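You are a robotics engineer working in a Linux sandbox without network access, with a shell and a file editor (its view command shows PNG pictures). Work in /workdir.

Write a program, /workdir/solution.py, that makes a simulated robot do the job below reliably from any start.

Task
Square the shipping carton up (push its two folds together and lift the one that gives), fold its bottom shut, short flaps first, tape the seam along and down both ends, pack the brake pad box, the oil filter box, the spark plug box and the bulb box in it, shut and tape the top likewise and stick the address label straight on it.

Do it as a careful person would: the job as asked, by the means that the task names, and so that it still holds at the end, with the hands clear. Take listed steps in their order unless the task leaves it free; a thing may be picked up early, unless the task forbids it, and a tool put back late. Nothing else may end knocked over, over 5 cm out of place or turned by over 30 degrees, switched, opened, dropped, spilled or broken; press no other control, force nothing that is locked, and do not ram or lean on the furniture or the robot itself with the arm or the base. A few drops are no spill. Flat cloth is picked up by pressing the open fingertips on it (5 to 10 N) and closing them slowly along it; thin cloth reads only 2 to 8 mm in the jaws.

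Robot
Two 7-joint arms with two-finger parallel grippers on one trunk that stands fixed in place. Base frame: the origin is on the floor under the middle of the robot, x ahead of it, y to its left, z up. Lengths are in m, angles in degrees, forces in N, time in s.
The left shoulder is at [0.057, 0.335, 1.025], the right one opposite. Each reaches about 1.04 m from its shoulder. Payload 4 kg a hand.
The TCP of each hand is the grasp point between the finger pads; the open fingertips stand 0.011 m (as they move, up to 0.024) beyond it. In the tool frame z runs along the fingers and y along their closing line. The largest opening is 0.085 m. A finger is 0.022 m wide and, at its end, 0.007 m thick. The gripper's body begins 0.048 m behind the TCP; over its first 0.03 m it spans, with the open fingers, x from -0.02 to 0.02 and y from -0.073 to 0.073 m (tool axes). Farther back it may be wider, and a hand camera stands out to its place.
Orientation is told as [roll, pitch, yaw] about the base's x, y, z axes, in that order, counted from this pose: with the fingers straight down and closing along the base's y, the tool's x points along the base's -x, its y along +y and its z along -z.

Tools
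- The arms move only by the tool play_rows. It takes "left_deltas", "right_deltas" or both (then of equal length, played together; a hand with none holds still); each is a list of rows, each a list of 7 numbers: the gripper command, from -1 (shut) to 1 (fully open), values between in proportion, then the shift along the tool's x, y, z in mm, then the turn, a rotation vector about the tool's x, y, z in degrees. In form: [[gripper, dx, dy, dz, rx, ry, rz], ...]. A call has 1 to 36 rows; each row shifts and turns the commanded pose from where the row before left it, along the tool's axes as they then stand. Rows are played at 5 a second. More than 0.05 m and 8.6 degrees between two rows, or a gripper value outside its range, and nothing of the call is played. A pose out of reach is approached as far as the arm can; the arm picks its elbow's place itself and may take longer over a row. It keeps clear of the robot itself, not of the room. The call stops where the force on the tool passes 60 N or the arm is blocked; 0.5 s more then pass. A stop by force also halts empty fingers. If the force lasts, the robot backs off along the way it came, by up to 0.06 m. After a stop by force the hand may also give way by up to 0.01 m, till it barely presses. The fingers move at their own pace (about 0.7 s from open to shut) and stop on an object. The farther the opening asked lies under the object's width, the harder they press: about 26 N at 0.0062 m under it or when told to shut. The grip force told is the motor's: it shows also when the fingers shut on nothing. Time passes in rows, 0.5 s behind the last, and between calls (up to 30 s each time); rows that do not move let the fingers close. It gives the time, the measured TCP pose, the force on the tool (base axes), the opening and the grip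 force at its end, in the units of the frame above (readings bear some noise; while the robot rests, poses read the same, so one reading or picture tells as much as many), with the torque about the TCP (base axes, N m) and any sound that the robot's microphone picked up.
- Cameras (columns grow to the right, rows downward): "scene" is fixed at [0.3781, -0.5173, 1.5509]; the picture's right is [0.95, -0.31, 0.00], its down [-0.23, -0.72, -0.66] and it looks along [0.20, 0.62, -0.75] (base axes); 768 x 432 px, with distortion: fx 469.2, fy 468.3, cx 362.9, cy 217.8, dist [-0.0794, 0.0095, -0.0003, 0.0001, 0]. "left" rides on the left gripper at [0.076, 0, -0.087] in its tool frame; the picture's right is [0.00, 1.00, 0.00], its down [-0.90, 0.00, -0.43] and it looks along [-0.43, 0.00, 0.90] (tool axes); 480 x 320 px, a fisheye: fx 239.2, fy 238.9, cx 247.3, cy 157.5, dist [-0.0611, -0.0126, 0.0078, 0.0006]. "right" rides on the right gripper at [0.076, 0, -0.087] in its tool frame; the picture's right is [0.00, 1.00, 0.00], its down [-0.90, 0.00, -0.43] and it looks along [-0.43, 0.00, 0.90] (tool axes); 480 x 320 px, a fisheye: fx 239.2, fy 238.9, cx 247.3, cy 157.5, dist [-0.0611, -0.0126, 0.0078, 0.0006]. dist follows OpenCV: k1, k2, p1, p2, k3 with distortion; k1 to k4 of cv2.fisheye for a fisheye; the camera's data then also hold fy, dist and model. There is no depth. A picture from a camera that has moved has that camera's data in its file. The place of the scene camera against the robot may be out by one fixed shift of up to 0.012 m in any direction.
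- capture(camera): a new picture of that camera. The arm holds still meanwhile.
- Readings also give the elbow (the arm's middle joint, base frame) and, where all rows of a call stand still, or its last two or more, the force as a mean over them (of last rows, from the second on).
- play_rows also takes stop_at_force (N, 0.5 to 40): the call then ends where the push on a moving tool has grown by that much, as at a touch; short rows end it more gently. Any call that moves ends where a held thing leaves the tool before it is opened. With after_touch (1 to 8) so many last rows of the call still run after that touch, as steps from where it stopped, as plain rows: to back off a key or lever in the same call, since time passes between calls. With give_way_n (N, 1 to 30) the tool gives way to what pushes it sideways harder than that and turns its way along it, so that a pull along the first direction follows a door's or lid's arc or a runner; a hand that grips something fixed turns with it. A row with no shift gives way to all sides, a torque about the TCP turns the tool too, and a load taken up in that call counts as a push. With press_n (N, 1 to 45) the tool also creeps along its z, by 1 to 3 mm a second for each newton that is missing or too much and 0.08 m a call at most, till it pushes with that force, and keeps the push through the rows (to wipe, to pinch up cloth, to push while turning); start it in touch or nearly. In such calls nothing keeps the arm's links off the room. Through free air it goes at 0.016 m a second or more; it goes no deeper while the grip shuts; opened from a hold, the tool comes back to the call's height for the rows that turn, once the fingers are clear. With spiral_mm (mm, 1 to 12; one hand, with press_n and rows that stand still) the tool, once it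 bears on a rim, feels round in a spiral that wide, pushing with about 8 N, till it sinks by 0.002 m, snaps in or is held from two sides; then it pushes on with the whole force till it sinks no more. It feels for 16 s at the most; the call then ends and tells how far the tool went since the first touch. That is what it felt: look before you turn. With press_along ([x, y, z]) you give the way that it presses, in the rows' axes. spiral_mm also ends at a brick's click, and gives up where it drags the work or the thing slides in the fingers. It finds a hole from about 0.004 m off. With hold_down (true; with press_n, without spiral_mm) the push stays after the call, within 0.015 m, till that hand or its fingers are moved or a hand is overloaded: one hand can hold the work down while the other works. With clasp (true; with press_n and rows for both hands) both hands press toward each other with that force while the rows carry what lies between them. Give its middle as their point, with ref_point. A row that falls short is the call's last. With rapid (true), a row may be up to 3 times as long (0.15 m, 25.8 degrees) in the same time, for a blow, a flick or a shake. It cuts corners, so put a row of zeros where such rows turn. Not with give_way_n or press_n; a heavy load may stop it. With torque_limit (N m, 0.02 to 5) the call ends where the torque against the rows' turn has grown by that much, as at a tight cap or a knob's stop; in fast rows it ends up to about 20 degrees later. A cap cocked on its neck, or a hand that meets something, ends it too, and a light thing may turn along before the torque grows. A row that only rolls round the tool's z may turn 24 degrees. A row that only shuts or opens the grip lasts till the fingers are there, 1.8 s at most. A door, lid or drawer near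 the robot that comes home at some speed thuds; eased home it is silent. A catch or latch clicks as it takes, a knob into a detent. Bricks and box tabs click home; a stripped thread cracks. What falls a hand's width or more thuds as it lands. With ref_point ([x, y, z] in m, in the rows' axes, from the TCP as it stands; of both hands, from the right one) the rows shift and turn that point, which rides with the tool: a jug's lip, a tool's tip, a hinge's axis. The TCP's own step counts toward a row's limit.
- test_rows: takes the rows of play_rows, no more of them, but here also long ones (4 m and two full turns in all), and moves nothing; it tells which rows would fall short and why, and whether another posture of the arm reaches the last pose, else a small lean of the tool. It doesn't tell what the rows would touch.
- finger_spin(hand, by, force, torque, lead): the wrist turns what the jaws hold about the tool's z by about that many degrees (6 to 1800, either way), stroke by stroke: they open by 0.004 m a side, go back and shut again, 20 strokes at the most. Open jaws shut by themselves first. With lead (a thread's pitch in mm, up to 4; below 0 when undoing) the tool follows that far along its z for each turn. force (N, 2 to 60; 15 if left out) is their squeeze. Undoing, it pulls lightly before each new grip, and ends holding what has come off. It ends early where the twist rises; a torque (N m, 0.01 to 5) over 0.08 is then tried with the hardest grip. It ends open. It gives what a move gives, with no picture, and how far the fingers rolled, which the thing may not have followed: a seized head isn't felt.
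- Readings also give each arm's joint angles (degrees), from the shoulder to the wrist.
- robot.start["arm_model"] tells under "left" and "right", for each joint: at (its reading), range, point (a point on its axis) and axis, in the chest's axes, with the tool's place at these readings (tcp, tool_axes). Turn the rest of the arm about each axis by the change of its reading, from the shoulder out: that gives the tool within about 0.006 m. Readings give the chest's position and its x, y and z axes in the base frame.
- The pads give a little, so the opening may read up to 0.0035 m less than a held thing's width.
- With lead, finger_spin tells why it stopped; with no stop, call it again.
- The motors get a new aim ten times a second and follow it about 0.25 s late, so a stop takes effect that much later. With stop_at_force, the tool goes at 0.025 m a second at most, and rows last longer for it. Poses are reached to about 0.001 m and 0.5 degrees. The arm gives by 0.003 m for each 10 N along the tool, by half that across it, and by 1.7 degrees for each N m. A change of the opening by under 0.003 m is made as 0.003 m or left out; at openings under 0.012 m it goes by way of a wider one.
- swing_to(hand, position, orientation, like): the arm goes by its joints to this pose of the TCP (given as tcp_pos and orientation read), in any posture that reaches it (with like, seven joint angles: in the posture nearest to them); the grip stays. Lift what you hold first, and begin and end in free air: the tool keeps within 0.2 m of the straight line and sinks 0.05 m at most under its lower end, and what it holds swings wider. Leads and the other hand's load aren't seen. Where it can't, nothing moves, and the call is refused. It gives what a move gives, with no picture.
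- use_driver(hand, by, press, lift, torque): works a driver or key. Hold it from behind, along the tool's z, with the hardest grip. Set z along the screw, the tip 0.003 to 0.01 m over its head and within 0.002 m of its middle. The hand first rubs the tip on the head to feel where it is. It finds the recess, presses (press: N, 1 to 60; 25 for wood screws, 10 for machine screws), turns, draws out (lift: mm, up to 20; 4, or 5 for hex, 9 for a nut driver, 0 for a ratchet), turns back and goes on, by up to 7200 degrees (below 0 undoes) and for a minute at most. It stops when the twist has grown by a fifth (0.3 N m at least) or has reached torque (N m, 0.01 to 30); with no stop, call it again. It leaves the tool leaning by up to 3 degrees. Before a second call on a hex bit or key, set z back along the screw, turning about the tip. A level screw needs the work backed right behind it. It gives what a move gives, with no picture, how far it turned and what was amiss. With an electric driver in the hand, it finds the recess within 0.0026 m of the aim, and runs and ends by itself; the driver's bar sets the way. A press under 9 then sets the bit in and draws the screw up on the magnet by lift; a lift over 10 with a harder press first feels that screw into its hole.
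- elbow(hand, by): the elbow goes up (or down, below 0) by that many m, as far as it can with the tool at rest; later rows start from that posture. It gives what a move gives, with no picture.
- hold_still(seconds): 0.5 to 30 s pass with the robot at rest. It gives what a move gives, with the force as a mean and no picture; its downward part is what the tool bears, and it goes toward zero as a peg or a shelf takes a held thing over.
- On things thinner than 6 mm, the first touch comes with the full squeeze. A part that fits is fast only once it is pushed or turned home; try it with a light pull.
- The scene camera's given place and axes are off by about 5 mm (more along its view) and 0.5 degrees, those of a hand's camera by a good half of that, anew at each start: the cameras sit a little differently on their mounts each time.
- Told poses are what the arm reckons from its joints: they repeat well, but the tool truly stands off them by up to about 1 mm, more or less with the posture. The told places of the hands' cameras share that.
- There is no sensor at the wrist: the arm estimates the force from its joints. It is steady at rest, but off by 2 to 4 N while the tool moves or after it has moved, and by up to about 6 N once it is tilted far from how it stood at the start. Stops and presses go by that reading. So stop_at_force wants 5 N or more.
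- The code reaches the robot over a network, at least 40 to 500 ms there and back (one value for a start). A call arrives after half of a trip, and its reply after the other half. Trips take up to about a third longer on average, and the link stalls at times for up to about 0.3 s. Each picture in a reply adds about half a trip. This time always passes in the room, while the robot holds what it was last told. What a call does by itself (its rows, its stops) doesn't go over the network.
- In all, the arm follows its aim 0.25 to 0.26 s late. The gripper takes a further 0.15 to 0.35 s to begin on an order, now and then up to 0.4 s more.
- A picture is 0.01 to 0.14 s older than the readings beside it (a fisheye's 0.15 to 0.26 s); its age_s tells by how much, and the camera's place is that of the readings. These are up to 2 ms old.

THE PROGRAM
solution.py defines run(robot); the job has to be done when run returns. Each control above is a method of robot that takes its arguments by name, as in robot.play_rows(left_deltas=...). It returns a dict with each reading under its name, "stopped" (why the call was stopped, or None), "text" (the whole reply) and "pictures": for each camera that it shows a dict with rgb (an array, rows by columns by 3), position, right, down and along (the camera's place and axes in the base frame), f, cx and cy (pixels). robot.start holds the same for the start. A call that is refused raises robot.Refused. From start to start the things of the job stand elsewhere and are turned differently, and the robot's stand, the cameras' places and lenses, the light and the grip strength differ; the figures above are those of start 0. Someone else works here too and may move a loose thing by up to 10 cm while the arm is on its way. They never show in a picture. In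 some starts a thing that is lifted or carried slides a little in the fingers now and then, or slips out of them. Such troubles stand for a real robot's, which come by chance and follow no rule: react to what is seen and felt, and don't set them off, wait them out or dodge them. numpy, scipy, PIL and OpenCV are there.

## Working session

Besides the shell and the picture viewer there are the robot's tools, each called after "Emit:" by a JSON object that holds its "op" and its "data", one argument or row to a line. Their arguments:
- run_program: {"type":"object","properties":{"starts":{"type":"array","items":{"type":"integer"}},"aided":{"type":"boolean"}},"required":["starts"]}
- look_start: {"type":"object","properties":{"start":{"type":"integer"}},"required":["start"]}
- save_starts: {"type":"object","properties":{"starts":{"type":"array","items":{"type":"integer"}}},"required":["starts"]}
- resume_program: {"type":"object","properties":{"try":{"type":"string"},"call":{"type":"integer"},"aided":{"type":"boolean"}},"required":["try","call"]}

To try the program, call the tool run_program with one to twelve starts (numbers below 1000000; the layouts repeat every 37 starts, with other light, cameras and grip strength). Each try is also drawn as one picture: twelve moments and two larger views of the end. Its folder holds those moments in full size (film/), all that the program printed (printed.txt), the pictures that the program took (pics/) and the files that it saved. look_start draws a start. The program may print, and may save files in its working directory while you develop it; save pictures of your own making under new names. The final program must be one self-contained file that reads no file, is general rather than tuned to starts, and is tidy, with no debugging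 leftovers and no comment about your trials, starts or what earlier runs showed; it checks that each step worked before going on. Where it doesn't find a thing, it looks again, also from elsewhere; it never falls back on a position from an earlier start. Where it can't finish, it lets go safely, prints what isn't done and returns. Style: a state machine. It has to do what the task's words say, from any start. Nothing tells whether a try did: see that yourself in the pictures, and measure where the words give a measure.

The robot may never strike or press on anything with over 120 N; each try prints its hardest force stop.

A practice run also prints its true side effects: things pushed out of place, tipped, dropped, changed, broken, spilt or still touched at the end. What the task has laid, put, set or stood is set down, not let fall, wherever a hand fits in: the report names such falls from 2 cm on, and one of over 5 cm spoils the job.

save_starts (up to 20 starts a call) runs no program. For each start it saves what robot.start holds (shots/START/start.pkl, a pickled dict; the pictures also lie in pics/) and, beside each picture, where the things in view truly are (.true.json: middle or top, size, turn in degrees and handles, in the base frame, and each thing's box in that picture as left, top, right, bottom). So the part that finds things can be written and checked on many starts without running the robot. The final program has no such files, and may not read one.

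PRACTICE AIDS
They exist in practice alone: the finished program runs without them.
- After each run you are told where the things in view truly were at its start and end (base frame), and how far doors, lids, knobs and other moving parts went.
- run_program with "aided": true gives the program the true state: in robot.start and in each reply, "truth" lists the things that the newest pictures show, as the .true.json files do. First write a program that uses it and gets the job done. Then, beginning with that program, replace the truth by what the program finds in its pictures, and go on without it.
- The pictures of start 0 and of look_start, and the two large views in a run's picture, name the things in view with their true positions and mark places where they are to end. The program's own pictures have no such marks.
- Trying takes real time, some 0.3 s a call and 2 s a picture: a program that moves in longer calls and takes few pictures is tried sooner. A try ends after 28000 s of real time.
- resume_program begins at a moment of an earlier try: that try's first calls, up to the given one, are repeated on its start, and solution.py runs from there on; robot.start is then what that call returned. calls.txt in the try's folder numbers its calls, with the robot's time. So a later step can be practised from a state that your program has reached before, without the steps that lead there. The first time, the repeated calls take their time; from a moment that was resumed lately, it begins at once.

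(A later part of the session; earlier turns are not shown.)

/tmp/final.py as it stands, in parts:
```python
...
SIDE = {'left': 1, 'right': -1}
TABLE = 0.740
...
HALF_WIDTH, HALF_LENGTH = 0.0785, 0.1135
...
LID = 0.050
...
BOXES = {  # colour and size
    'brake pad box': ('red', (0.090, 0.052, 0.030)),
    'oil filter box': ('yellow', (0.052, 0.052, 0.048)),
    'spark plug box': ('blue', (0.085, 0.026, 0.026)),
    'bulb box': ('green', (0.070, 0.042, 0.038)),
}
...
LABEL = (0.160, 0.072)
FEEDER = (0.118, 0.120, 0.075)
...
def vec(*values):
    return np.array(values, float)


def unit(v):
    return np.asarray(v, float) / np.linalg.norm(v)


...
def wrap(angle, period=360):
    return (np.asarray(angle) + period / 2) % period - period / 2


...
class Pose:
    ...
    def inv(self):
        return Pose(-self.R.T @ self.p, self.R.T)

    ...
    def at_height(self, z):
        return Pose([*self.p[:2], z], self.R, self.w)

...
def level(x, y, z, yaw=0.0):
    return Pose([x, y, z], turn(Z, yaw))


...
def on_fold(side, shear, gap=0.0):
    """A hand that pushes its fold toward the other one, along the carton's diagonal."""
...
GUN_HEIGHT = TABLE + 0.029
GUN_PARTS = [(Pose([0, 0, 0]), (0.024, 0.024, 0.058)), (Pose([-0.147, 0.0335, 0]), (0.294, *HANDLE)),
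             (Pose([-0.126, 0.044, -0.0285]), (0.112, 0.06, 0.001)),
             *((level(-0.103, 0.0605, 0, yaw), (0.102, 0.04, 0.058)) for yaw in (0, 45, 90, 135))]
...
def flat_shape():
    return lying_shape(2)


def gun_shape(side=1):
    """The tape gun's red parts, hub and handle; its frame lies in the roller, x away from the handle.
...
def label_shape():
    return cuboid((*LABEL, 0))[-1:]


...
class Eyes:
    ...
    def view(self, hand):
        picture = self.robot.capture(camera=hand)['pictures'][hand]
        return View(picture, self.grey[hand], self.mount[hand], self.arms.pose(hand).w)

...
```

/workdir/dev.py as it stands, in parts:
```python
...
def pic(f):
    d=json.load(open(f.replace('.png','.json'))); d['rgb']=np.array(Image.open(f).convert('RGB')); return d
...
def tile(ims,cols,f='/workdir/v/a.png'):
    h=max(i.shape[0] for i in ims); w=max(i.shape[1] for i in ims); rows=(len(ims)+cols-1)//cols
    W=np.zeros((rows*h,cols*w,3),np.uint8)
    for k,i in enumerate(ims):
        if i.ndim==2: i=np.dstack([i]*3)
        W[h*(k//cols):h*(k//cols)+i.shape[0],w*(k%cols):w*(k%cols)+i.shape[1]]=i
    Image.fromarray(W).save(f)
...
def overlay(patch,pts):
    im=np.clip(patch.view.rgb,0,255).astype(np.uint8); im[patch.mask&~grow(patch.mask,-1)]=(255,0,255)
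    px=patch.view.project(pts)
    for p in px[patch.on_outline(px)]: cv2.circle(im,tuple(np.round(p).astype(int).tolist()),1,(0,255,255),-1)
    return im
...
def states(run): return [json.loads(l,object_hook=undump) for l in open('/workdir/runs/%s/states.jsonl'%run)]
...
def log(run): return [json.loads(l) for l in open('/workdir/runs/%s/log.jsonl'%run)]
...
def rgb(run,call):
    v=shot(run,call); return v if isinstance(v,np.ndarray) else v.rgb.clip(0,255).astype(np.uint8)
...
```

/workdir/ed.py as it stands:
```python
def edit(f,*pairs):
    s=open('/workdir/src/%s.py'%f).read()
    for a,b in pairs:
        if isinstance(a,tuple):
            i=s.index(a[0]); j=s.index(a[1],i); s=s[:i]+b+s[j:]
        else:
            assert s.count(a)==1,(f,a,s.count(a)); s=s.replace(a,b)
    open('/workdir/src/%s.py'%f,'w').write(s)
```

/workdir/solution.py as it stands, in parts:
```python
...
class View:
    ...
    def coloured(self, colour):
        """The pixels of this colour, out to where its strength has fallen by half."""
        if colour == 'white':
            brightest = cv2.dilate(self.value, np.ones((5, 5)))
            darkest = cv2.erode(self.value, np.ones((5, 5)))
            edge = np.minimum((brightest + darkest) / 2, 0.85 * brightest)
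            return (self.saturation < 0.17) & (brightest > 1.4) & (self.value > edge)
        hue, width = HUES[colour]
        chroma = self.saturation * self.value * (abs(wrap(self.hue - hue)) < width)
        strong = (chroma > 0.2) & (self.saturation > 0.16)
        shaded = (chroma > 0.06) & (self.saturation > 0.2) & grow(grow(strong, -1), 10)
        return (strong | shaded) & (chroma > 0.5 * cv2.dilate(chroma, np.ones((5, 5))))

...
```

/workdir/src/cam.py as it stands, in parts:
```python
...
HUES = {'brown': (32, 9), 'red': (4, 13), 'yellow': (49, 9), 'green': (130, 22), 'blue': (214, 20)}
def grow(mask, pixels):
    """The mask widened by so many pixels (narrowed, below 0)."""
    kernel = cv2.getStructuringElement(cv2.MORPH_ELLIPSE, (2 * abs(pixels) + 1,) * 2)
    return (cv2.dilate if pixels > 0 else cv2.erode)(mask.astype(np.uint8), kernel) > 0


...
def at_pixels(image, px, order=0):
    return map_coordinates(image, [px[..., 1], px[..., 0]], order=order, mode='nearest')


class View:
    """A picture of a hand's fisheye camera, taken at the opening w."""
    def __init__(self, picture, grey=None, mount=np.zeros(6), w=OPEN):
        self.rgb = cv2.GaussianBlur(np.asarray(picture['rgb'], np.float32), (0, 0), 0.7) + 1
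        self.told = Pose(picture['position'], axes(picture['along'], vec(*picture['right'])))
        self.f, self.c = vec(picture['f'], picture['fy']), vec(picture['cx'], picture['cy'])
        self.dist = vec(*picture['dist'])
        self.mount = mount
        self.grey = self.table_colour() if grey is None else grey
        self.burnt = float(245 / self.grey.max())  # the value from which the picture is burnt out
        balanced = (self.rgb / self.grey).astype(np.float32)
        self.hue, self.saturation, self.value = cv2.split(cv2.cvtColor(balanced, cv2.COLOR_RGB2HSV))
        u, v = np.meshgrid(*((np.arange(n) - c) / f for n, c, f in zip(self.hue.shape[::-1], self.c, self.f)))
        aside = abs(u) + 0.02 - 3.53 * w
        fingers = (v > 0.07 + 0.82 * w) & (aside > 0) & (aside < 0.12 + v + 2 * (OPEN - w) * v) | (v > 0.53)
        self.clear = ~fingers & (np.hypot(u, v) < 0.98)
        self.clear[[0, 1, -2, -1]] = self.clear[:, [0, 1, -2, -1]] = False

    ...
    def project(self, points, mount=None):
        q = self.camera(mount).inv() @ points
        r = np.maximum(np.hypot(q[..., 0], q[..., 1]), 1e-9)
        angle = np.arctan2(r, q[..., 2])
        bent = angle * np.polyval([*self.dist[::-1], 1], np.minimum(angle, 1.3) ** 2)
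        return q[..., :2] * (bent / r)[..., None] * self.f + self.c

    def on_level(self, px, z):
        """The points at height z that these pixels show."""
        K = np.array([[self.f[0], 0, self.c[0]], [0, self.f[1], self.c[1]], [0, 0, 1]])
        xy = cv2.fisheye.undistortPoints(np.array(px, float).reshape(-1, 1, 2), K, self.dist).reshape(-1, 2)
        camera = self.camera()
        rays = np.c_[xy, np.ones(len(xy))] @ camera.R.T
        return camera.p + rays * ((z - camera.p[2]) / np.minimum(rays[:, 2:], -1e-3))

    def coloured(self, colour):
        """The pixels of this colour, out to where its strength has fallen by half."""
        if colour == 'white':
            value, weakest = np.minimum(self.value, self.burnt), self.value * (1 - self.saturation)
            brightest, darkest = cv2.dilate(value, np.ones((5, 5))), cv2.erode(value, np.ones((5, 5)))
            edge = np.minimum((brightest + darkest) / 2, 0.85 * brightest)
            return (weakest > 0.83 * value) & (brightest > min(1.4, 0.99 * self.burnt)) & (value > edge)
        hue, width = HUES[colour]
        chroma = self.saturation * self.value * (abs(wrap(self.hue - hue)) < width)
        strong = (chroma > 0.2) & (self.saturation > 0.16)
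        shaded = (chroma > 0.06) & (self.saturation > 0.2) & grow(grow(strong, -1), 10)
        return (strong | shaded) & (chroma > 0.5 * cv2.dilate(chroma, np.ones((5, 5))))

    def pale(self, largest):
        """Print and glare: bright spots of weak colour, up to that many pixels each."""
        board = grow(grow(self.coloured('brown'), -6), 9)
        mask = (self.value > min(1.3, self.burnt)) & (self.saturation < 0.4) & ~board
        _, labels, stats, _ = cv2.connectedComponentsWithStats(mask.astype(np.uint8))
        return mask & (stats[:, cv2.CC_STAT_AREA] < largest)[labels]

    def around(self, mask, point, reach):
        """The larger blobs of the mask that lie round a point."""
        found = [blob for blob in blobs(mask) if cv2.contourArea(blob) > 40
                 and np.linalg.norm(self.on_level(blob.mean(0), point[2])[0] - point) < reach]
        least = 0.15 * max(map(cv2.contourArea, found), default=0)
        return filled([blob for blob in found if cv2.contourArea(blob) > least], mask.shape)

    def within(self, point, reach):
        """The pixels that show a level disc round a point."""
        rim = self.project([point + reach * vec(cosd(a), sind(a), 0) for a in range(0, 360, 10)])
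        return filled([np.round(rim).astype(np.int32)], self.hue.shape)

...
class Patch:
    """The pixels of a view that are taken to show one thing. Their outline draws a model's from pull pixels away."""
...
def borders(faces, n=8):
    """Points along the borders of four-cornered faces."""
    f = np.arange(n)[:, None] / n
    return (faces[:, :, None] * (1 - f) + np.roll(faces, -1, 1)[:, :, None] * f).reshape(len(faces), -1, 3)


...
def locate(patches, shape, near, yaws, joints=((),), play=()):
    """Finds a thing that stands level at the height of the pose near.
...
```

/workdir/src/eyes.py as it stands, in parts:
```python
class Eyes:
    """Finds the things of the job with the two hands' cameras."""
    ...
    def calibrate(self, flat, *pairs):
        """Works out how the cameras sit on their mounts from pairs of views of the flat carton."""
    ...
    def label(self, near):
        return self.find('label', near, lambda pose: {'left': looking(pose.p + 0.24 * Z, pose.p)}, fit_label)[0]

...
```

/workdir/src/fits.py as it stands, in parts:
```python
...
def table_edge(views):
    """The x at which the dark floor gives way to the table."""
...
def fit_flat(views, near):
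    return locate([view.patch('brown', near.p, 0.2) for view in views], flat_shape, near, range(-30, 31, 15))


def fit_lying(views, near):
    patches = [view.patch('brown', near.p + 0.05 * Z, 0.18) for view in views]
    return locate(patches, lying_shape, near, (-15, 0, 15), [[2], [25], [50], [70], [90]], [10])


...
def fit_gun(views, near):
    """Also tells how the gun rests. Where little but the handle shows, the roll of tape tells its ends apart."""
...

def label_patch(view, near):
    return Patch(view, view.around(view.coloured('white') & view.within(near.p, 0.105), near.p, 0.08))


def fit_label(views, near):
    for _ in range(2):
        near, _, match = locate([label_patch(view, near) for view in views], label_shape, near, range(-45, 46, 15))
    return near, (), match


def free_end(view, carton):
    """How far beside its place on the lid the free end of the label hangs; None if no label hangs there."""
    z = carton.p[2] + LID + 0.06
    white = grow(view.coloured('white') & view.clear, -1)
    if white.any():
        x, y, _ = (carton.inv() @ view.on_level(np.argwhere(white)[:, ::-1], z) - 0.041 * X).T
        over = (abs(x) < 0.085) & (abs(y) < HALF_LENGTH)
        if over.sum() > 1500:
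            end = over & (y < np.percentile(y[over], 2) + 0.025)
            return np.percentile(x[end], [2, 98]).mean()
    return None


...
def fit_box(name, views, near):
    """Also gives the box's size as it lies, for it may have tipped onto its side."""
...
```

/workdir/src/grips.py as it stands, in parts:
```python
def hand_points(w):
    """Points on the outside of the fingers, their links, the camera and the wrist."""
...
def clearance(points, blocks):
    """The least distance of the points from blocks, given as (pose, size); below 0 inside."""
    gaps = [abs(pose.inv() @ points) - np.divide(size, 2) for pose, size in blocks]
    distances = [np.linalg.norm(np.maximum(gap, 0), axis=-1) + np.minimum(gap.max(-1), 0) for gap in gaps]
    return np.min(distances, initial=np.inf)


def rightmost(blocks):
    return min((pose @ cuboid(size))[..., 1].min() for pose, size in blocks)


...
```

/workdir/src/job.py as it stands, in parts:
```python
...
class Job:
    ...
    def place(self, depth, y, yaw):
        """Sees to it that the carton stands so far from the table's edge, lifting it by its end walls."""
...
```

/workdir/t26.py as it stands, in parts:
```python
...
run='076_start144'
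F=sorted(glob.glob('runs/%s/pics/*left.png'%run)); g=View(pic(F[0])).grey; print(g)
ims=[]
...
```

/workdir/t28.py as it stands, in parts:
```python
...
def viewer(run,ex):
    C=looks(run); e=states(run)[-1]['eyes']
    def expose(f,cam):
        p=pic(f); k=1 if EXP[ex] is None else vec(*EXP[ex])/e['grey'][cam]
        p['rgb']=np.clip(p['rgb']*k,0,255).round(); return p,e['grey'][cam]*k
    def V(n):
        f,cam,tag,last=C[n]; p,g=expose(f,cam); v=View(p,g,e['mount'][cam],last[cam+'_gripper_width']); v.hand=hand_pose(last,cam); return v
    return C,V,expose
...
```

```bash
cd /workdir && python3 - <<'E'
from ed import *
edit('cam',("""        self.burnt = float(245 / self.grey.max())  # the value from which the picture is burnt out
""","""        self.burnt = float(252 / self.grey.max())  # the value from which the picture is burnt out
"""),("""        self.hue, self.saturation, self.value = cv2.split(cv2.cvtColor(balanced, cv2.COLOR_RGB2HSV))
""","""        self.hue = cv2.cvtColor(balanced, cv2.COLOR_RGB2HSV)[..., 0]
        _, self.saturation, self.value = cv2.split(cv2.cvtColor(np.minimum(balanced, self.burnt), cv2.COLOR_RGB2HSV))
"""),(("""            value, weakest = ""","""        hue, width = HUES"""),"""            brightest = cv2.dilate(self.value, np.ones((5, 5)))
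            darkest = cv2.erode(self.value, np.ones((5, 5)))
            edge = np.minimum((brightest + darkest) / 2, 0.85 * brightest)
            return (self.saturation < 0.17) & (brightest > min(1.4, 0.97 * self.burnt)) & (self.value > edge)
"""),("min(1.3, self.burnt)","min(1.3, 0.97 * self.burnt)"))
E
grep -h "see.* label" runs/07[34]*/out.txt | awk '{print $3,$4,$5,$7,$9,$12,$13,$15}' | head -70 | paste - - ; cat > t29.py <<'E'
from t28 import *
ims=[]
for run,n,ex in (('074_start113',409,'nom'),('074_start120',402,'nom'),('073_start104',391,'nom'),('074_start113',433,'b195'),('074_start113',433,'warm'),('074_start113',433,'cool')):
    C,V,_=viewer(run,ex); near=[level(*eval(m[3])) for m in (re.match(r' +see (\d+) ([a-z ]+) (\[.*?\])',l) for l in open('runs/%s/out.txt'%run)) if m and int(m[1])==n][0]
    v=V(n); p,_,m=fit_label([v],near); print(m); ims.append(overlay(label_patch(v,p),p@borders(label_shape()))[30:270,90:400])
tile(ims,3)
E
python3 t29.py
```

```text
label [0.7389, 0.2789, -2.9689] 0.65 ([0.739, 0.279, -93.0,	label [0.5878, -0.0962, 89.4273] 0.98 ([0.587, -0.096, 179.0,
label [0.7525, 0.2394, -14.3451] 0.75 ([0.753, 0.24, -104.0,	label [0.589, -0.1286, 90.8557] 0.99 ([0.588, -0.128, -179.0,
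label [0.7702, 0.2353, 15.3931] 0.76 ([0.771, 0.236, -75.0,	label [0.5863, -0.0643, 89.4056] 0.99 ([0.587, -0.064, 179.0,
label [0.7713, 0.2184, -25.3932] 0.77 ([0.771, 0.219, -115.0,	label [0.5802, -0.0791, 89.5961] 0.98 ([0.58, -0.079, 180.0,
label [0.7594, 0.2697, -25.9265] 0.61 ([0.759, 0.27, -116.0,	label [0.5844, -0.1164, 88.209] 0.99 ([0.584, -0.115, 178.0,
label [0.7623, 0.2532, 0.1695] 0.83 ([0.762, 0.255, -90.0,	label [0.5868, -0.0777, 88.3071] 0.99 ([0.587, -0.076, 178.0,
label [0.8611, 0.2024, -17.7526] 0.4 ([0.861, 0.202, -108.0,	label [0.8609, 0.202, -17.711] 0.59 ([0.861, 0.202, -108.0,
label [0.6759, -0.1001, 90.8339] 0.98 ([0.676, -0.1, -179.0,	label [0.7608, 0.3135, 17.6926] 0.76 ([0.76, 0.315, -72.0,
label [0.5823, -0.0057, 90.3423] 0.99 ([0.582, -0.005, 180.0,	label [0.7676, 0.2841, 6.0483] 0.38 ([0.77, 0.284, -84.0,
label [0.7681, 0.2842, 5.7675] 0.51 ([0.77, 0.284, -84.0,	label [0.577, -0.0466, 89.2718] 0.99 ([0.578, -0.047, 179.0,
label [0.7428, 0.2098, -17.1605] 0.61 ([0.743, 0.211, -107.0,	label [0.5823, -0.1253, 88.3958] 0.99 ([0.583, -0.125, 178.0,
label [0.742, 0.2792, -10.638] 0.38 ([0.742, 0.281, -100.0,	label [0.7424, 0.2791, -10.3321] 0.62 ([0.742, 0.281, -100.0,
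label [0.5846, -0.0734, 88.6537] 0.99 ([0.585, -0.073, 178.0,	label [0.7651, 0.2465, -0.6125] 0.78 ([0.765, 0.247, -91.0,
label [0.5803, -0.1003, 89.6502] 0.98 ([0.58, -0.1, 179.0,	label [0.7585, 0.2171, -30.2153] 0.43 ([0.758, 0.217, -120.0,
label [0.7584, 0.2172, -29.9844] 0.82 ([0.758, 0.217, -120.0,	label [0.5806, -0.106, 89.1914] 0.99 ([0.58, -0.105, 179.0,
label [0.763, 0.285, 0.0268] 0.67 ([0.764, 0.286, -90.0,	label [0.5846, -0.0965, 89.5119] 0.98 ([0.585, -0.096, 180.0,
label [0.8294, 0.2027, 21.813] 0.55 ([0.829, 0.204, -68.0,	label [0.6328, -0.0953, 89.1407] 0.99 ([0.633, -0.095, 179.0,
label [0.7624, 0.254, 0.1491] 0.76 ([0.762, 0.255, -90.0,	label [0.5865, -0.085, 88.7652] 0.99 ([0.586, -0.084, 179.0,
label [0.7794, 0.274, 0.0588] 0.76 ([0.779, 0.275, -90.0,	label [0.5879, -0.053, 88.4477] 0.99 ([0.587, -0.052, 179.0,
label [0.8258, 0.2113, 22.3217] 0.75 ([0.826, 0.213, -68.0,	label [0.6288, -0.0984, 88.5639] 0.99 ([0.629, -0.097, 179.0,
label [0.8183, 0.2573, 10.3542] 0.8 ([0.818, 0.258, -80.0,	label [0.6325, -0.0419, 89.3119] 0.99 ([0.633, -0.042, 179.0,
label [0.7801, 0.2119, -30.3086] 0.39 ([0.778, 0.213, -120.0,	label [0.7799, 0.2118, -30.0613] 0.72 ([0.778, 0.213, -120.0,
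label [0.5828, -0.0853, 89.4405] 0.98 ([0.582, -0.084, 180.0,	label [0.7612, 0.2524, 0.338] 0.63 ([0.762, 0.255, -90.0,
label [0.5812, -0.0895, 89.3255] 0.97 ([0.583, -0.088, 179.0,	label [0.8273, 0.2727, 16.844] 0.88 ([0.827, 0.273, -73.0,
label [0.6351, -0.066, 89.2701] 0.98 ([0.634, -0.066, 179.0,	label [0.7353, 0.2236, 9.2167] 0.94 ([0.735, 0.224, -81.0,
label [0.5859, -0.0608, 90.1926] 0.98 ([0.585, -0.061, -180.0,	
0.45343721581832036
0.35124051240512405
0.595767774553369
0.6176683966739215
0.768980822145099
0.8672375976194135
```

View /workdir/v/a.png

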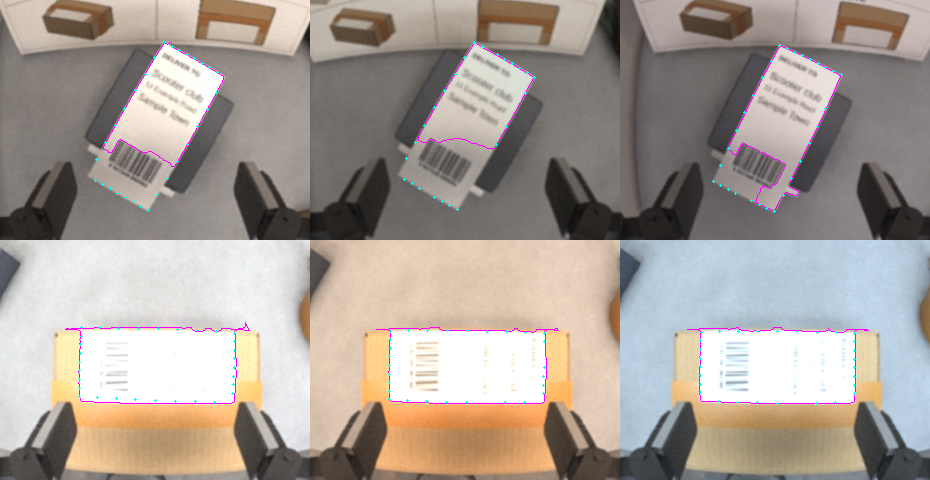

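```bash
cd /workdir && python3 - <<'E'
from ed import *
edit('cam',(("""    def coloured(self, colour):""","""        hue, width = HUES"""),'''    def white(self, least):
        """The pixels of white things that are at least so many times as bright as the table, or burnt out."""
        brightest, darkest = cv2.dilate(self.value, np.ones((5, 5))), cv2.erode(self.value, np.ones((5, 5)))
        edge = np.minimum((brightest + darkest) / 2, 0.85 * brightest)
        return (self.saturation < 0.17) & (brightest > min(least, 0.97 * self.burnt)) & (self.value > edge)

    def coloured(self, colour):
        """The pixels of this colour, out to where its strength has fallen by half."""
'''))
edit('fits',(("def label_patch(","def free_end("),'''def label_patch(view, near, least):
    return Patch(view, view.around(grow(grow(view.white(least), -1), 1) & view.within(near.p, 0.105), near.p, 0.08))


def fit_label(views, near):
    """Tries several levels of white, for part of the label may be dim."""
    fits = []
    for least in (1.4, 1.25, 1.12):
        pose = near
        for _ in range(2):
            patches = [label_patch(view, pose, least) for view in views]
            pose, _, match = locate(patches, label_shape, pose, range(-45, 46, 15))
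        fits.append((pose, (), match))
    return max(fits, key=lambda fit: fit[2])


'''),("view.coloured('white')","view.white(1.4)"))
E
cat > t30.py <<'E'
from t28 import *
def job(run):
    see={int(m[1]):(m[2],level(*eval(m[3]))) for m in (re.match(r' +see (\d+) ([a-z ]+) (\[.*?\])',l) for l in open('runs/%s/out.txt'%run)) if m}
    L={d['n']:d for d in log(run)}; out=run[9:]
    def err(n,r):
        t=[t for t in L[n]['truth'] if t['name']=='address label'][0]
        return ' %.0fmm/%.0f°/%.2f'%(1000*np.linalg.norm((r[0].p-t['centre'])[:2]),abs(wrap(r[0].yaw-t['yaw']-90,180)),r[2])
    for ex in ('nom','b180'):
        C,V,_=viewer(run,ex); n=min(C); out+=' |'+err(n,fit_label([V(n)],level(states(run)[1]['job']['edge']+.16,states(run)[1]['job']['carton'].p[1],TABLE)+vec(.17,.3,FEEDER[2])))
        for n,(f,cam,tag,last) in C.items():
            if n in see and see[n][0]=='label': out+=err(n,fit_label([V(n)],see[n][1]+vec(.01,-.01,0)))
            if n in see and see[n][0]=='carton': c=see[n][1]
            if 'stick_label' in tag and ex=='nom':
                v=V(n); w=grow(v.white(1.2)&v.clear,-1); px=np.argwhere(w)[:,::-1]; x,y,_=(c.inv()@v.on_level(px,c.p[2]+LID+.06)-.041*X).T; o=(abs(x)<.085)&(abs(y)<HALF_LENGTH)
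                out+=' [%d %.2f %.2f]'%(o.sum(),*np.percentile(v.value[w][o],[20,60]))
    return out
with Pool(2) as P: print('\n'.join(P.map(job,[f[5:] for f in sorted(glob.glob('runs/07[34]*'))],1)))
E
time OMP_NUM_THREADS=1 python3 t30.py
```

```text
100 | 14mm/0°/0.56 0mm/0°/0.72 [8053 1.69 1.73] 1mm/0°/0.98 | 1mm/0°/0.67 0mm/0°/0.69 2mm/1°/0.97
101 | 0mm/1°/0.97 1mm/0°/0.98 [7856 1.39 1.45] [8095 1.34 1.41] 1mm/0°/0.99 | 0mm/0°/0.97 1mm/0°/0.98 1mm/0°/0.99
102 | 1mm/0°/0.96 1mm/0°/0.86 [8432 1.54 1.72] [8380 1.67 1.85] 1mm/0°/0.99 | 1mm/0°/0.96 1mm/0°/0.86 0mm/0°/1.00
103 | 1mm/0°/0.97 1mm/0°/0.87 [8016 1.60 1.72] 0mm/0°/0.98 | 1mm/0°/0.85 1mm/0°/0.91 1mm/1°/0.99
104 | 1mm/0°/0.91 1mm/0°/0.87 [8097 1.56 1.62] 1mm/0°/0.99 | 0mm/0°/0.73 1mm/0°/0.83 1mm/0°/0.99
105 | 1mm/0°/0.97 2mm/0°/0.98 [7512 1.56 1.69] [8016 1.69 1.69] 2mm/0°/0.99 | 1mm/0°/0.96 2mm/0°/0.98 1mm/0°/0.99
106 | 1mm/0°/0.96 0mm/0°/0.98 0mm/0°/0.97 [8401 1.54 1.54] 0mm/0°/0.98 | 1mm/0°/0.96 0mm/0°/0.98 0mm/0°/0.97 0mm/0°/0.99
107 | 1mm/0°/0.83 2mm/0°/0.82 [7632 1.52 1.63] [7577 1.60 1.72] 1mm/0°/0.99 | 1mm/0°/0.73 2mm/0°/0.75 1mm/0°/0.99
108 | 2mm/0°/0.89 3mm/0°/0.79 2mm/0°/0.94 [9342 1.70 1.88] 1mm/0°/0.99 | 3mm/1°/0.66 3mm/0°/0.76 2mm/0°/0.93 1mm/0°/0.77
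109 | 1mm/0°/0.97 1mm/0°/0.98 [8070 1.71 1.79] 1mm/0°/0.99 | 0mm/0°/0.96 1mm/0°/0.98 1mm/0°/0.98
110 | 2mm/0°/0.97 2mm/1°/0.93 2mm/1°/0.97 [7968 1.55 1.69] 1mm/1°/0.98 | 2mm/0°/0.97 2mm/1°/0.93 2mm/1°/0.97 1mm/0°/0.99
111 | 0mm/0°/0.66 0mm/0°/0.78 [14241 1.30 1.99] 0mm/1°/0.98 | 22mm/0°/0.59 0mm/1°/0.82 0mm/0°/0.99
112 | 2mm/0°/0.97 | 2mm/0°/0.96
113 | 1mm/0°/0.87 1mm/0°/0.84 1mm/0°/0.91 [7734 1.57 1.64] 1mm/0°/0.99 | 1mm/0°/0.76 1mm/0°/0.84 0mm/0°/0.90 1mm/0°/0.97
114 | 1mm/0°/0.96 1mm/0°/0.80 [6793 1.47 1.58] [8055 1.57 1.69] 1mm/1°/0.99 | 1mm/0°/0.94 1mm/0°/0.80 0mm/1°/0.99
115 | 1mm/0°/0.96 1mm/0°/0.82 [13778 1.28 1.95] 0mm/0°/0.99 | 1mm/0°/0.89 1mm/0°/0.83 0mm/0°/1.00
116 | 1mm/0°/0.97 1mm/0°/0.98 [7904 1.58 1.66] [8007 1.64 1.72] 1mm/0°/0.99 | 1mm/0°/0.96 1mm/0°/0.98 1mm/0°/0.99
117 | 1mm/0°/0.94 1mm/0°/0.80 [8074 1.55 1.70] [7883 1.52 1.70] 1mm/1°/0.99 | 1mm/1°/0.63 2mm/0°/0.72 1mm/1°/0.99
118 | 1mm/0°/0.96 2mm/0°/0.83 [8354 1.76 1.89] 1mm/0°/0.99 | 1mm/0°/0.93 2mm/0°/0.82 1mm/0°/0.98
119 | 1mm/0°/0.93 1mm/0°/0.90 [8372 1.47 1.47] 0mm/0°/0.99 | 1mm/0°/0.78 1mm/0°/0.86 0mm/0°/0.99
120 | 2mm/0°/0.97 2mm/1°/0.84 2mm/0°/0.97 [8296 1.72 1.81] [7775 1.54 1.62] 2mm/1°/0.99 | 2mm/0°/0.92 3mm/1°/0.84 3mm/0°/0.98 2mm/1°/0.99
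121 | 3mm/0°/0.97 3mm/0°/0.97 [8078 1.45 1.58] 2mm/0°/0.97 | 3mm/0°/0.97 3mm/0°/0.98 2mm/0°/0.98
122 | 1mm/0°/0.96 0mm/0°/0.86 [8031 1.68 1.78] [8019 1.69 1.78] 1mm/0°/0.99 | 1mm/0°/0.97 0mm/0°/0.97 1mm/0°/0.98
123 | 0mm/0°/0.83 0mm/0°/0.98 [9113 1.73 1.83] 1mm/0°/0.99 | 0mm/0°/0.85 1mm/0°/0.98 1mm/0°/0.99
real	0m35.384s
user	1m7.522s
sys	0m0.760s
```

```bash
cd /workdir && cat > t31.py <<'E'
from t28 import *
ims=[]
for run in ('073_start101','073_start111','074_start115','074_start114','074_start121'):
    C,V,_=viewer(run,'nom')
    for n,(f,cam,tag,last) in C.items():
        if 'stick_label' in tag:
            v=V(n); im=v.rgb.clip(0,255).astype(np.uint8)
            for t,c in ((1.2,(0,255,255)),(1.4,(255,0,255))):
                m=grow(v.white(t)&v.clear,-1); im[m&~grow(m,-1)]=c
            ims.append(im[:260,80:400])
tile(ims,4)
E
python3 t31.py
```

```text
(no output)
```

View /workdir/v/a.png

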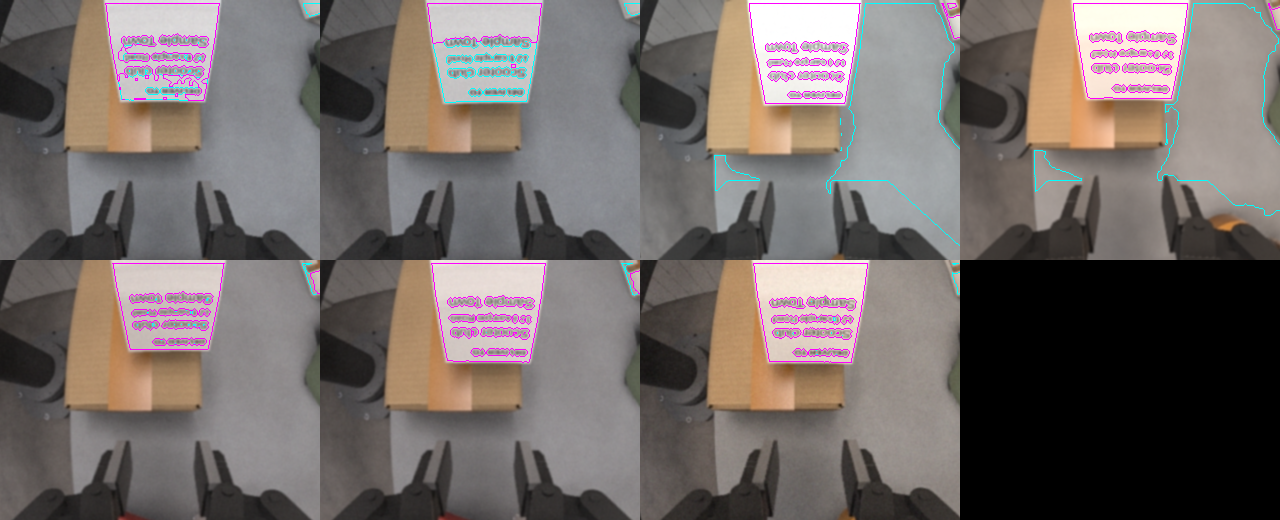

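```bash
cd /workdir && python3 - <<'E'
from ed import *
edit('fits',("""    white = grow(view.white(1.4) & view.clear, -1)
""","""    table = view.project(carton @ np.linspace([0.17, -0.1, -LID], [0.17, 0.1, -LID], 20))
    white = grow(view.white(1.22 * np.median(at_pixels(view.value, table))) & view.clear, -1)
"""))
E
cat > t32.py <<'E'
from t28 import *
for run in [f[5:] for f in sorted(glob.glob('runs/07[34]*'))]:
    see={int(m[1]):(m[2],level(*eval(m[3]))) for m in (re.match(r' +see (\d+) ([a-z ]+) (\[.*?\])',l) for l in open('runs/%s/out.txt'%run)) if m}
    C,V,_=viewer(run,'nom'); V2=viewer(run,'b180')[1]; out=run[9:]
    for n,(f,cam,tag,last) in C.items():
        if n in see and see[n][0]=='carton': c=see[n][1]
        if 'stick_label' in tag:
            v=V(n); t=at_pixels(v.value,v.project(c@np.linspace([0.17,-0.1,-LID],[0.17,0.1,-LID],20))); m=np.median(t)
            w=grow(v.white(1.15*m)&v.clear,-2); px=np.argwhere(w)[:,::-1]; x,y,_=(c.inv()@v.on_level(px,c.p[2]+LID+.06)-.041*X).T; o=(abs(x)<.085)&(abs(y)<HALF_LENGTH)
            out+=' [t%.2f max%.2f lab%.2f  %.1f %.1f]'%(m,t.max()/m,np.percentile(v.value[w][o],10)/m,1000*(free_end(v,c) or 9),1000*(free_end(V2(n),c) or 9))
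    print(out)
E
python3 t32.py
```

```text
100 [t1.11 max1.03 lab1.52  0.7 0.9]
101 [t0.90 max1.08 lab1.53  -2.3 -2.4] [t0.88 max1.08 lab1.52  0.0 0.0]
102 [t1.03 max1.04 lab1.49  -2.2 -2.2] [t1.11 max1.03 lab1.49  -1.2 -1.1]
103 [t1.05 max1.03 lab1.52  0.4 0.5]
104 [t1.02 max1.07 lab1.53  -1.2 -1.2]
105 [t1.04 max1.03 lab1.49  4.4 4.5] [t1.15 max1.02 lab1.46  0.9 0.9]
106 [t1.03 max1.03 lab1.50  1.5 1.5]
107 [t0.99 max1.04 lab1.53  -2.4 -2.4] [t1.06 max1.02 lab1.50  -0.5 -0.4]
108 [t1.15 max1.06 lab1.48  -1.7 -1.4]
109 [t1.15 max1.06 lab1.50  -0.0 0.3]
110 [t1.01 max1.03 lab1.51  -0.1 -0.2]
111 [t1.30 max1.03 lab1.53  -0.5 0.9]
112
113 [t1.06 max1.05 lab1.47  -1.2 -1.2]
114 [t1.04 max1.03 lab1.40  2.2 2.3] [t1.05 max1.02 lab1.49  1.8 1.9]
115 [t1.28 max1.03 lab1.52  0.3 5.3]
116 [t1.04 max1.03 lab1.51  3.1 3.1] [t1.08 max1.02 lab1.51  1.5 1.5]
117 [t1.02 max1.03 lab1.51  5.2 5.2] [t1.00 max1.03 lab1.51  0.9 0.9]
118 [t1.14 max1.02 lab1.54  -0.3 -0.7]
119 [t1.01 max1.02 lab1.45  -0.3 -0.3]
120 [t1.15 max1.04 lab1.50  3.2 3.8] [t1.02 max1.04 lab1.51  1.2 1.3]
121 [t0.98 max1.05 lab1.48  1.0 1.1]
122 [t1.10 max1.04 lab1.52  3.1 3.1] [t1.10 max1.06 lab1.53  1.4 1.4]
123 [t1.17 max1.02 lab1.49  0.2 0.5]
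```

```bash
cd /workdir && for r in 138 140; do ls runs/076_start$r/pics/*.png | head -26 | xargs -n1 basename | tr '\n' ' '; echo; done; grep -h "TROUBLE" runs/073_start101/out.txt runs/073_start103/out.txt | head -3; cat > t33.py <<'E'
from dev import *
ims=[]
for run in ('076_start138','076_start140'):
    F=sorted(glob.glob('runs/%s/pics/*left.png'%run)); k=0
    for i,f in enumerate(F[:26]):
        p=pic(f)
        if p['position'][2]<0.93 and p['along'][1]<-0.3:
            for g in (F[i-1],f):
                im=pic(g)['rgb'][:,40:440].copy(); cv2.putText(im,run[9:]+' '+g[-12:],(3,12),0,0.45,(0,255,255)); ims.append(im)
tile(ims,4)
E
python3 t33.py
```

```text
000_left.png 000_right.png 000_scene.png 005_left.png 006_right.png 008_left.png 009_right.png 012_left.png 013_right.png 016_left.png 025_left.png 026_right.png 031_left.png 039_left.png 041_left.png 043_left.png 046_left.png 048_left.png 051_left.png 052_right.png 055_left.png 063_left.png 064_right.png 067_left.png 075_left.png 076_right.png 
000_left.png 000_right.png 000_scene.png 005_left.png 006_right.png 008_left.png 010_right.png 013_left.png 014_right.png 018_left.png 025_left.png 026_right.png 031_left.png 039_left.png 042_left.png 044_left.png 047_left.png 049_left.png 052_left.png 053_right.png 057_left.png 064_left.png 065_right.png 069_left.png 077_left.png 078_right.png 
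```

View /workdir/v/a.png

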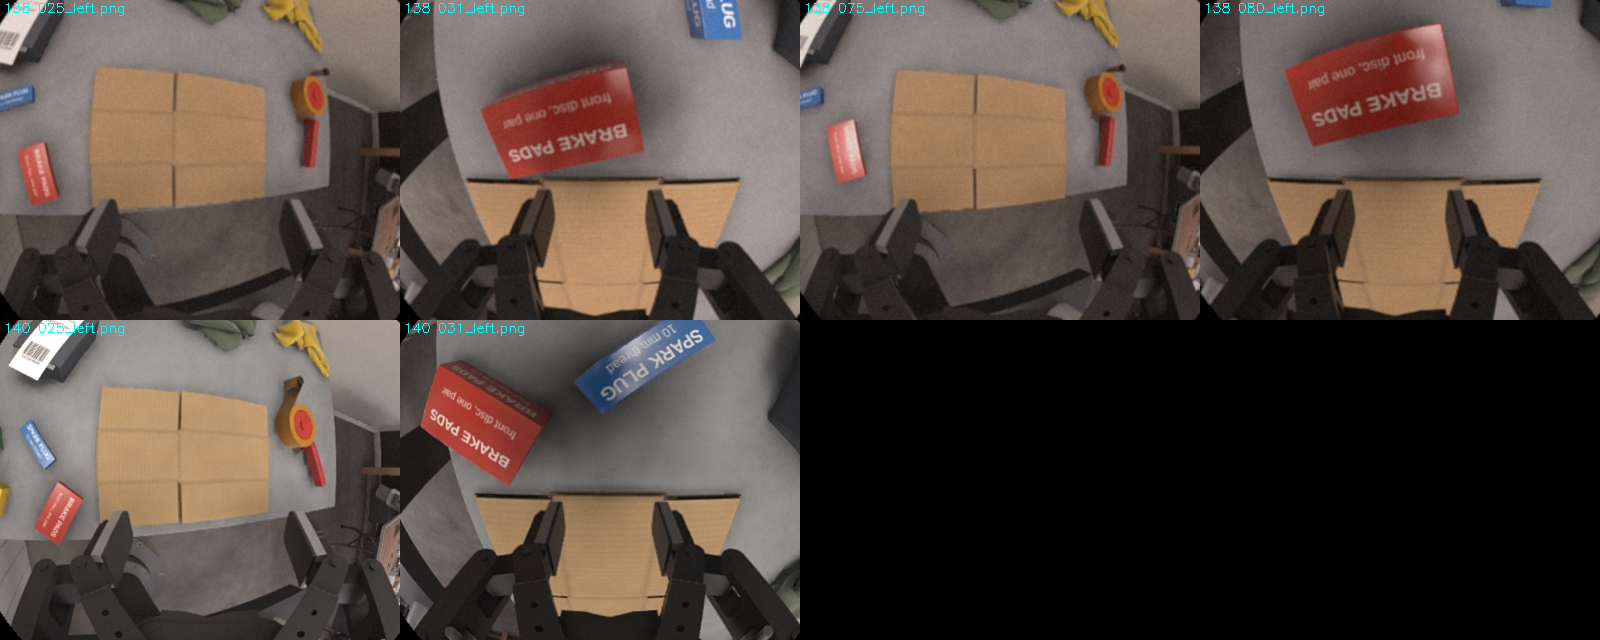

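```bash
cd /workdir && cat > t34.py <<'E'
from dev import *
for run,nears,gun in (('076_start138',[(.503,.173),(.507,.302),(.626,.233),(.611,.362)],None),('076_start140',[(.482,.182),(.51,.315),(.594,.219),(.601,.337)],None)):
    P='runs/%s/pics/'%run; g={h:View(pic(P+'000_%s.png'%h)).grey for h in SIDE}
    V=lambda s:View(pic(P+s+'.png'),g[s[4:]])
    flat,_,m=fit_lying([V('025_left'),V('026_right')],level(.58,-.08,TABLE)); print(run,'flat',flat.p,flat.yaw,m)
    gun,_,m=fit_gun([V('006_right')],level(.8,-.38,GUN_HEIGHT)); print(' gun',gun.p,gun.yaw,m)
    H={s:flat@on_fold(s,2,0.02)+0.004*Z for s in (1,-1)}
    print(' right-gun clearance',clearance(H[-1]@hand_points(H[-1].w),[(gun@p,s) for p,s in GUN_PARTS]))
    F=[f[-12:-4] for f in sorted(glob.glob(P+'*left.png')) if 35<int(f[-12:-9])<50]
    for name,n in zip(BOXES,nears):
        p,s,m=max((fit_box(name,[V(f)],level(*n,.755)) for f in F),key=lambda r:r[2])
        print('  ',name,n,p.p,round(p.yaw),round(m,2),'clear',clearance(H[1]@hand_points(H[1].w),[(p,s)]).round(4))
E
python3 t34.py; sed -n 20,27p runs/076_start140/calls.txt | tr '\n' ';'; python3 - <<'E'
from dev import *
P='runs/076_start140/pics/'; g={h:View(pic(P+'000_%s.png'%h)).grey for h in SIDE}
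F=sorted(glob.glob(P+'*.png'))[3:60]
for a,b in zip(F,F[1:]):
    if 'left' in a and 'right' in b:
        f,s,m=fit_lying([View(pic(a),g['left']),View(pic(b),g['right'])],level(.58,-.08,TABLE)); print(a[-12:],f.p[:2],round(f.yaw,1),s.round(),round(m,2))
        if s[0]>50: break
E
```

```text
076_start138 flat [ 0.5606 -0.0973  0.74  ] -0.20908076018051755 0.6781060500442095
 gun [ 0.7831 -0.5188  0.769 ] -9.17016375590728 0.9123251741847567
 right-gun clearance 0.07809885252367617
   brake pad box (0.503, 0.173) [0.5384 0.1379 0.755 ] 14 0.97 clear -0.0124
   oil filter box (0.507, 0.302) [0.5041 0.3121 0.764 ] 67 0.97 clear 0.0865
   spark plug box (0.626, 0.233) [0.6272 0.2411 0.753 ] 101 0.97 clear 0.0759
   bulb box (0.611, 0.362) [0.6089 0.3717 0.759 ] 88 0.97 clear 0.137
076_start140 flat [ 0.5775 -0.0732  0.74  ] 0.7493491843363405 0.8937672720946825
 gun [ 0.7824 -0.3429  0.769 ] 28.12494777777468 0.9357266796487267
 right-gun clearance 0.02140012923191851
   brake pad box (0.482, 0.182) [0.5354 0.1668 0.755 ] 145 0.97 clear -0.0124
   oil filter box (0.51, 0.315) [0.5134 0.3143 0.764 ] 67 0.97 clear 0.0737
   spark plug box (0.594, 0.219) [0.5965 0.2206 0.753 ] 38 0.95 clear 0.0441
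   bulb box (0.601, 0.337) [0.6027 0.3382 0.759 ] 104 0.92 clear 0.0863
20 43.4 s capture;21 47.6 s play_rows;22 49.7 s play_rows;23 50.1 s capture;24 53.0 s play_rows;25 56.6 s play_rows;26 60.5 s play_rows;27 62.3 s play_rows;005_left.png [ 0.6164 -0.0641] -0.5 [1.] 0.94
008_left.png [ 0.6155 -0.0627] -0.3 [-1.] 0.97
013_left.png [ 0.6173 -0.0643] 0.5 [2.] 0.89
025_left.png [ 0.5775 -0.0732] 0.7 [2.] 0.89
052_left.png [ 0.5777 -0.0731] 0.6 [2.] 0.91
064_left.png [ 0.5552 -0.0843] 0.0 [2.] 0.89
077_left.png [ 0.5552 -0.0844] -0.4 [2.] 0.9
089_left.png [ 0.5556 -0.0842] 0.0 [2.] 0.9
101_left.png [ 0.5557 -0.0847] -0.2 [2.] 0.88
113_left.png [ 0.5553 -0.0849] -0.5 [2.] 0.89
125_left.png [ 0.5554 -0.0851] -0.1 [2.] 0.85
136_left.png [ 0.554  -0.0856] -0.2 [2.] 0.89
164_left.png [ 0.5545 -0.1033] -0.9 [88.] 0.8
```

```bash
cd /workdir && cat > t35.py <<'E'
from dev import *
exec(open('src/eyes.py').read())
P='runs/076_start140/pics/'; g={h:View(pic(P+'000_%s.png'%h)).grey for h in SIDE}
E=Eyes(None,None); V=lambda s:View(pic(P+s+'.png'),g[s[4:]],E.mount[s[4:]])
first=[V('000_left'),V('000_right')]; second=[V('005_left'),V('006_right')]; turned=[V('008_left'),V('010_right')]
edge=table_edge(first); flat=E.calibrate(fit_flat(second,level(edge+.16,-.06,TABLE))[0],first,second,turned)
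gun=fit_gun(second[1:],flat+vec(.21,-.38,.029))[0]; label=fit_label(second[:1],flat+vec(.17,.3,.075))[0]
F=[f[-12:-4] for f in sorted(glob.glob(P+'*left.png')) if 35<int(f[-12:-9])<50]
boxes=[max((fit_box(name,[V(f)],level(*n,.755)) for f in F),key=lambda r:r[2])[:2] for name,n in zip(BOXES,[(.482,.182),(.51,.315),(.594,.219),(.601,.337)])]
blocks=[(label+-0.003*Z,(*LABEL,.01)),(label.at_height(TABLE+.0375),FEEDER),*boxes]
lane=(rightmost(blocks)+(gun@gun_shape())[...,1].max()+.017)/2; blocks+=[(gun@p,s) for p,s in GUN_PARTS]
hands=[on_fold(s,2,.02) for s in (1,-1)]; points=np.concatenate([borders(flat_shape()).reshape(-1,3),*(h@hand_points(h.w) for h in hands)])
ideal=vec(edge+.125,lane+.015,TABLE)
def merit(place):
    room=min(clearance(place@points,blocks),.015); return room+3*min(room-.004,0)-np.linalg.norm(place.p-ideal)/12-abs(place.yaw)/2000
goal=max((level(*ideal+vec(x,y,0),yaw) for x in (-.04,-.02,0,.02) for y in np.linspace(-.04,.04,17) for yaw in (-10,0,10)),key=merit)
print(edge,'goal',goal.p,goal.yaw,merit(goal),clearance(goal@points,blocks))
for n in (52,64,77,89,101,113,125,136):
    f=fit_lying([V('%03d_left'%n),V('%03d_right'%(n+1))],goal)[0]; print(n,(f.p-goal.p)*1000,round(f.yaw,1),round(merit(f),4),clearance(f@points,blocks).round(4))
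E
python3 t35.py; for r in runs/07[34]*; do grep -c "# lay_out" $r/out.txt; done | tr '\n' ' '
```

```text
0.4260000000000001 goal [ 0.551  -0.0897  0.74  ] 0.0 0.006644398800733538 0.008311065467400205
52 [24.7415 16.0154  0.    ] 0.4 -0.0685 -0.0136
64 [2.4708 4.6016 0.    ] -0.3 -0.0037 0.0024
77 [2.4297 4.5734 0.    ] -0.4 -0.0052 0.0021
89 [2.4396 4.7353 0.    ] -0.2 -0.0036 0.0024
101 [2.4226 4.0949 0.    ] -0.5 -0.0046 0.0022
113 [2.6637 4.0824 0.    ] -0.7 -0.0071 0.0016
125 [1.9391 4.1087 0.    ] -0.3 -0.0009 0.0031
136 [1.5083 3.2883 0.    ] -0.5 0.0002 0.0035
3 3 3 3 3 3 3 3 2 3 2 3 2 3 3 3 3 3 3 2 3 3 3 3 
```

```bash
cd /workdir && cat > t36.py <<'E'
from dev import *
out=[]
for f in sorted(glob.glob('runs/07[34]*')):
    run=f[5:]; S=[s for s in states(run) if s['state']=='lay_out']
    see=[level(*eval(m[3])) for m in (re.match(r' +see (\d+) (carton) (\[.*?\])',l) for l in open(f+'/out.txt')) if m]
    if len(S)==3:
        goal=S[1]['job']['carton']; d=goal.p-see[0].p; r=goal.p-see[1].p
        out.append('%.0f:%.1f/%.1f/%.1f°'%(1000*np.linalg.norm(d),1000*r@unit(d),1000*np.cross(r,unit(d))[2],goal.yaw-see[1].yaw))
print(*out,sep='  ')
E
python3 t36.py; cat > t37.py <<'E'
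from dev import *
P='runs/076_start142/pics/'; F=sorted(glob.glob(P+'*left.png')); ims=[]
low=[i for i,f in enumerate(F) if 230<int(f[-12:-9])<400 and pic(f)['position'][2]<0.96]
for i in low[-3:]:
    for g in (F[i-1],F[i]):
        im=pic(g)['rgb'][20:280,110:380].copy(); cv2.putText(im,g[-12:],(3,12),0,0.45,(0,255,255)); ims.append(im)
tile(ims,6)
E
python3 t37.py
```

```text
5:6.3/-1.5/1.5°  74:4.7/-1.4/0.5°  20:3.9/0.2/0.7°  46:5.1/-0.9/-0.2°  10:3.3/-1.4/0.6°  61:6.8/2.9/-0.3°  44:6.3/-2.7/1.2°  29:4.3/-1.3/1.1°  78:7.0/-2.0/0.5°  70:5.5/-1.1/0.4°  61:6.7/-1.7/0.4°  63:4.8/1.0/0.2°  63:3.5/0.2/0.2°  61:6.6/2.0/-0.3°  48:3.8/-1.2/0.4°  74:6.8/-2.5/-0.2°  38:4.7/-2.3/0.6°  65:5.8/1.6/-0.1°  50:10.2/2.0/-0.5°  53:6.3/1.1/-0.0°
```

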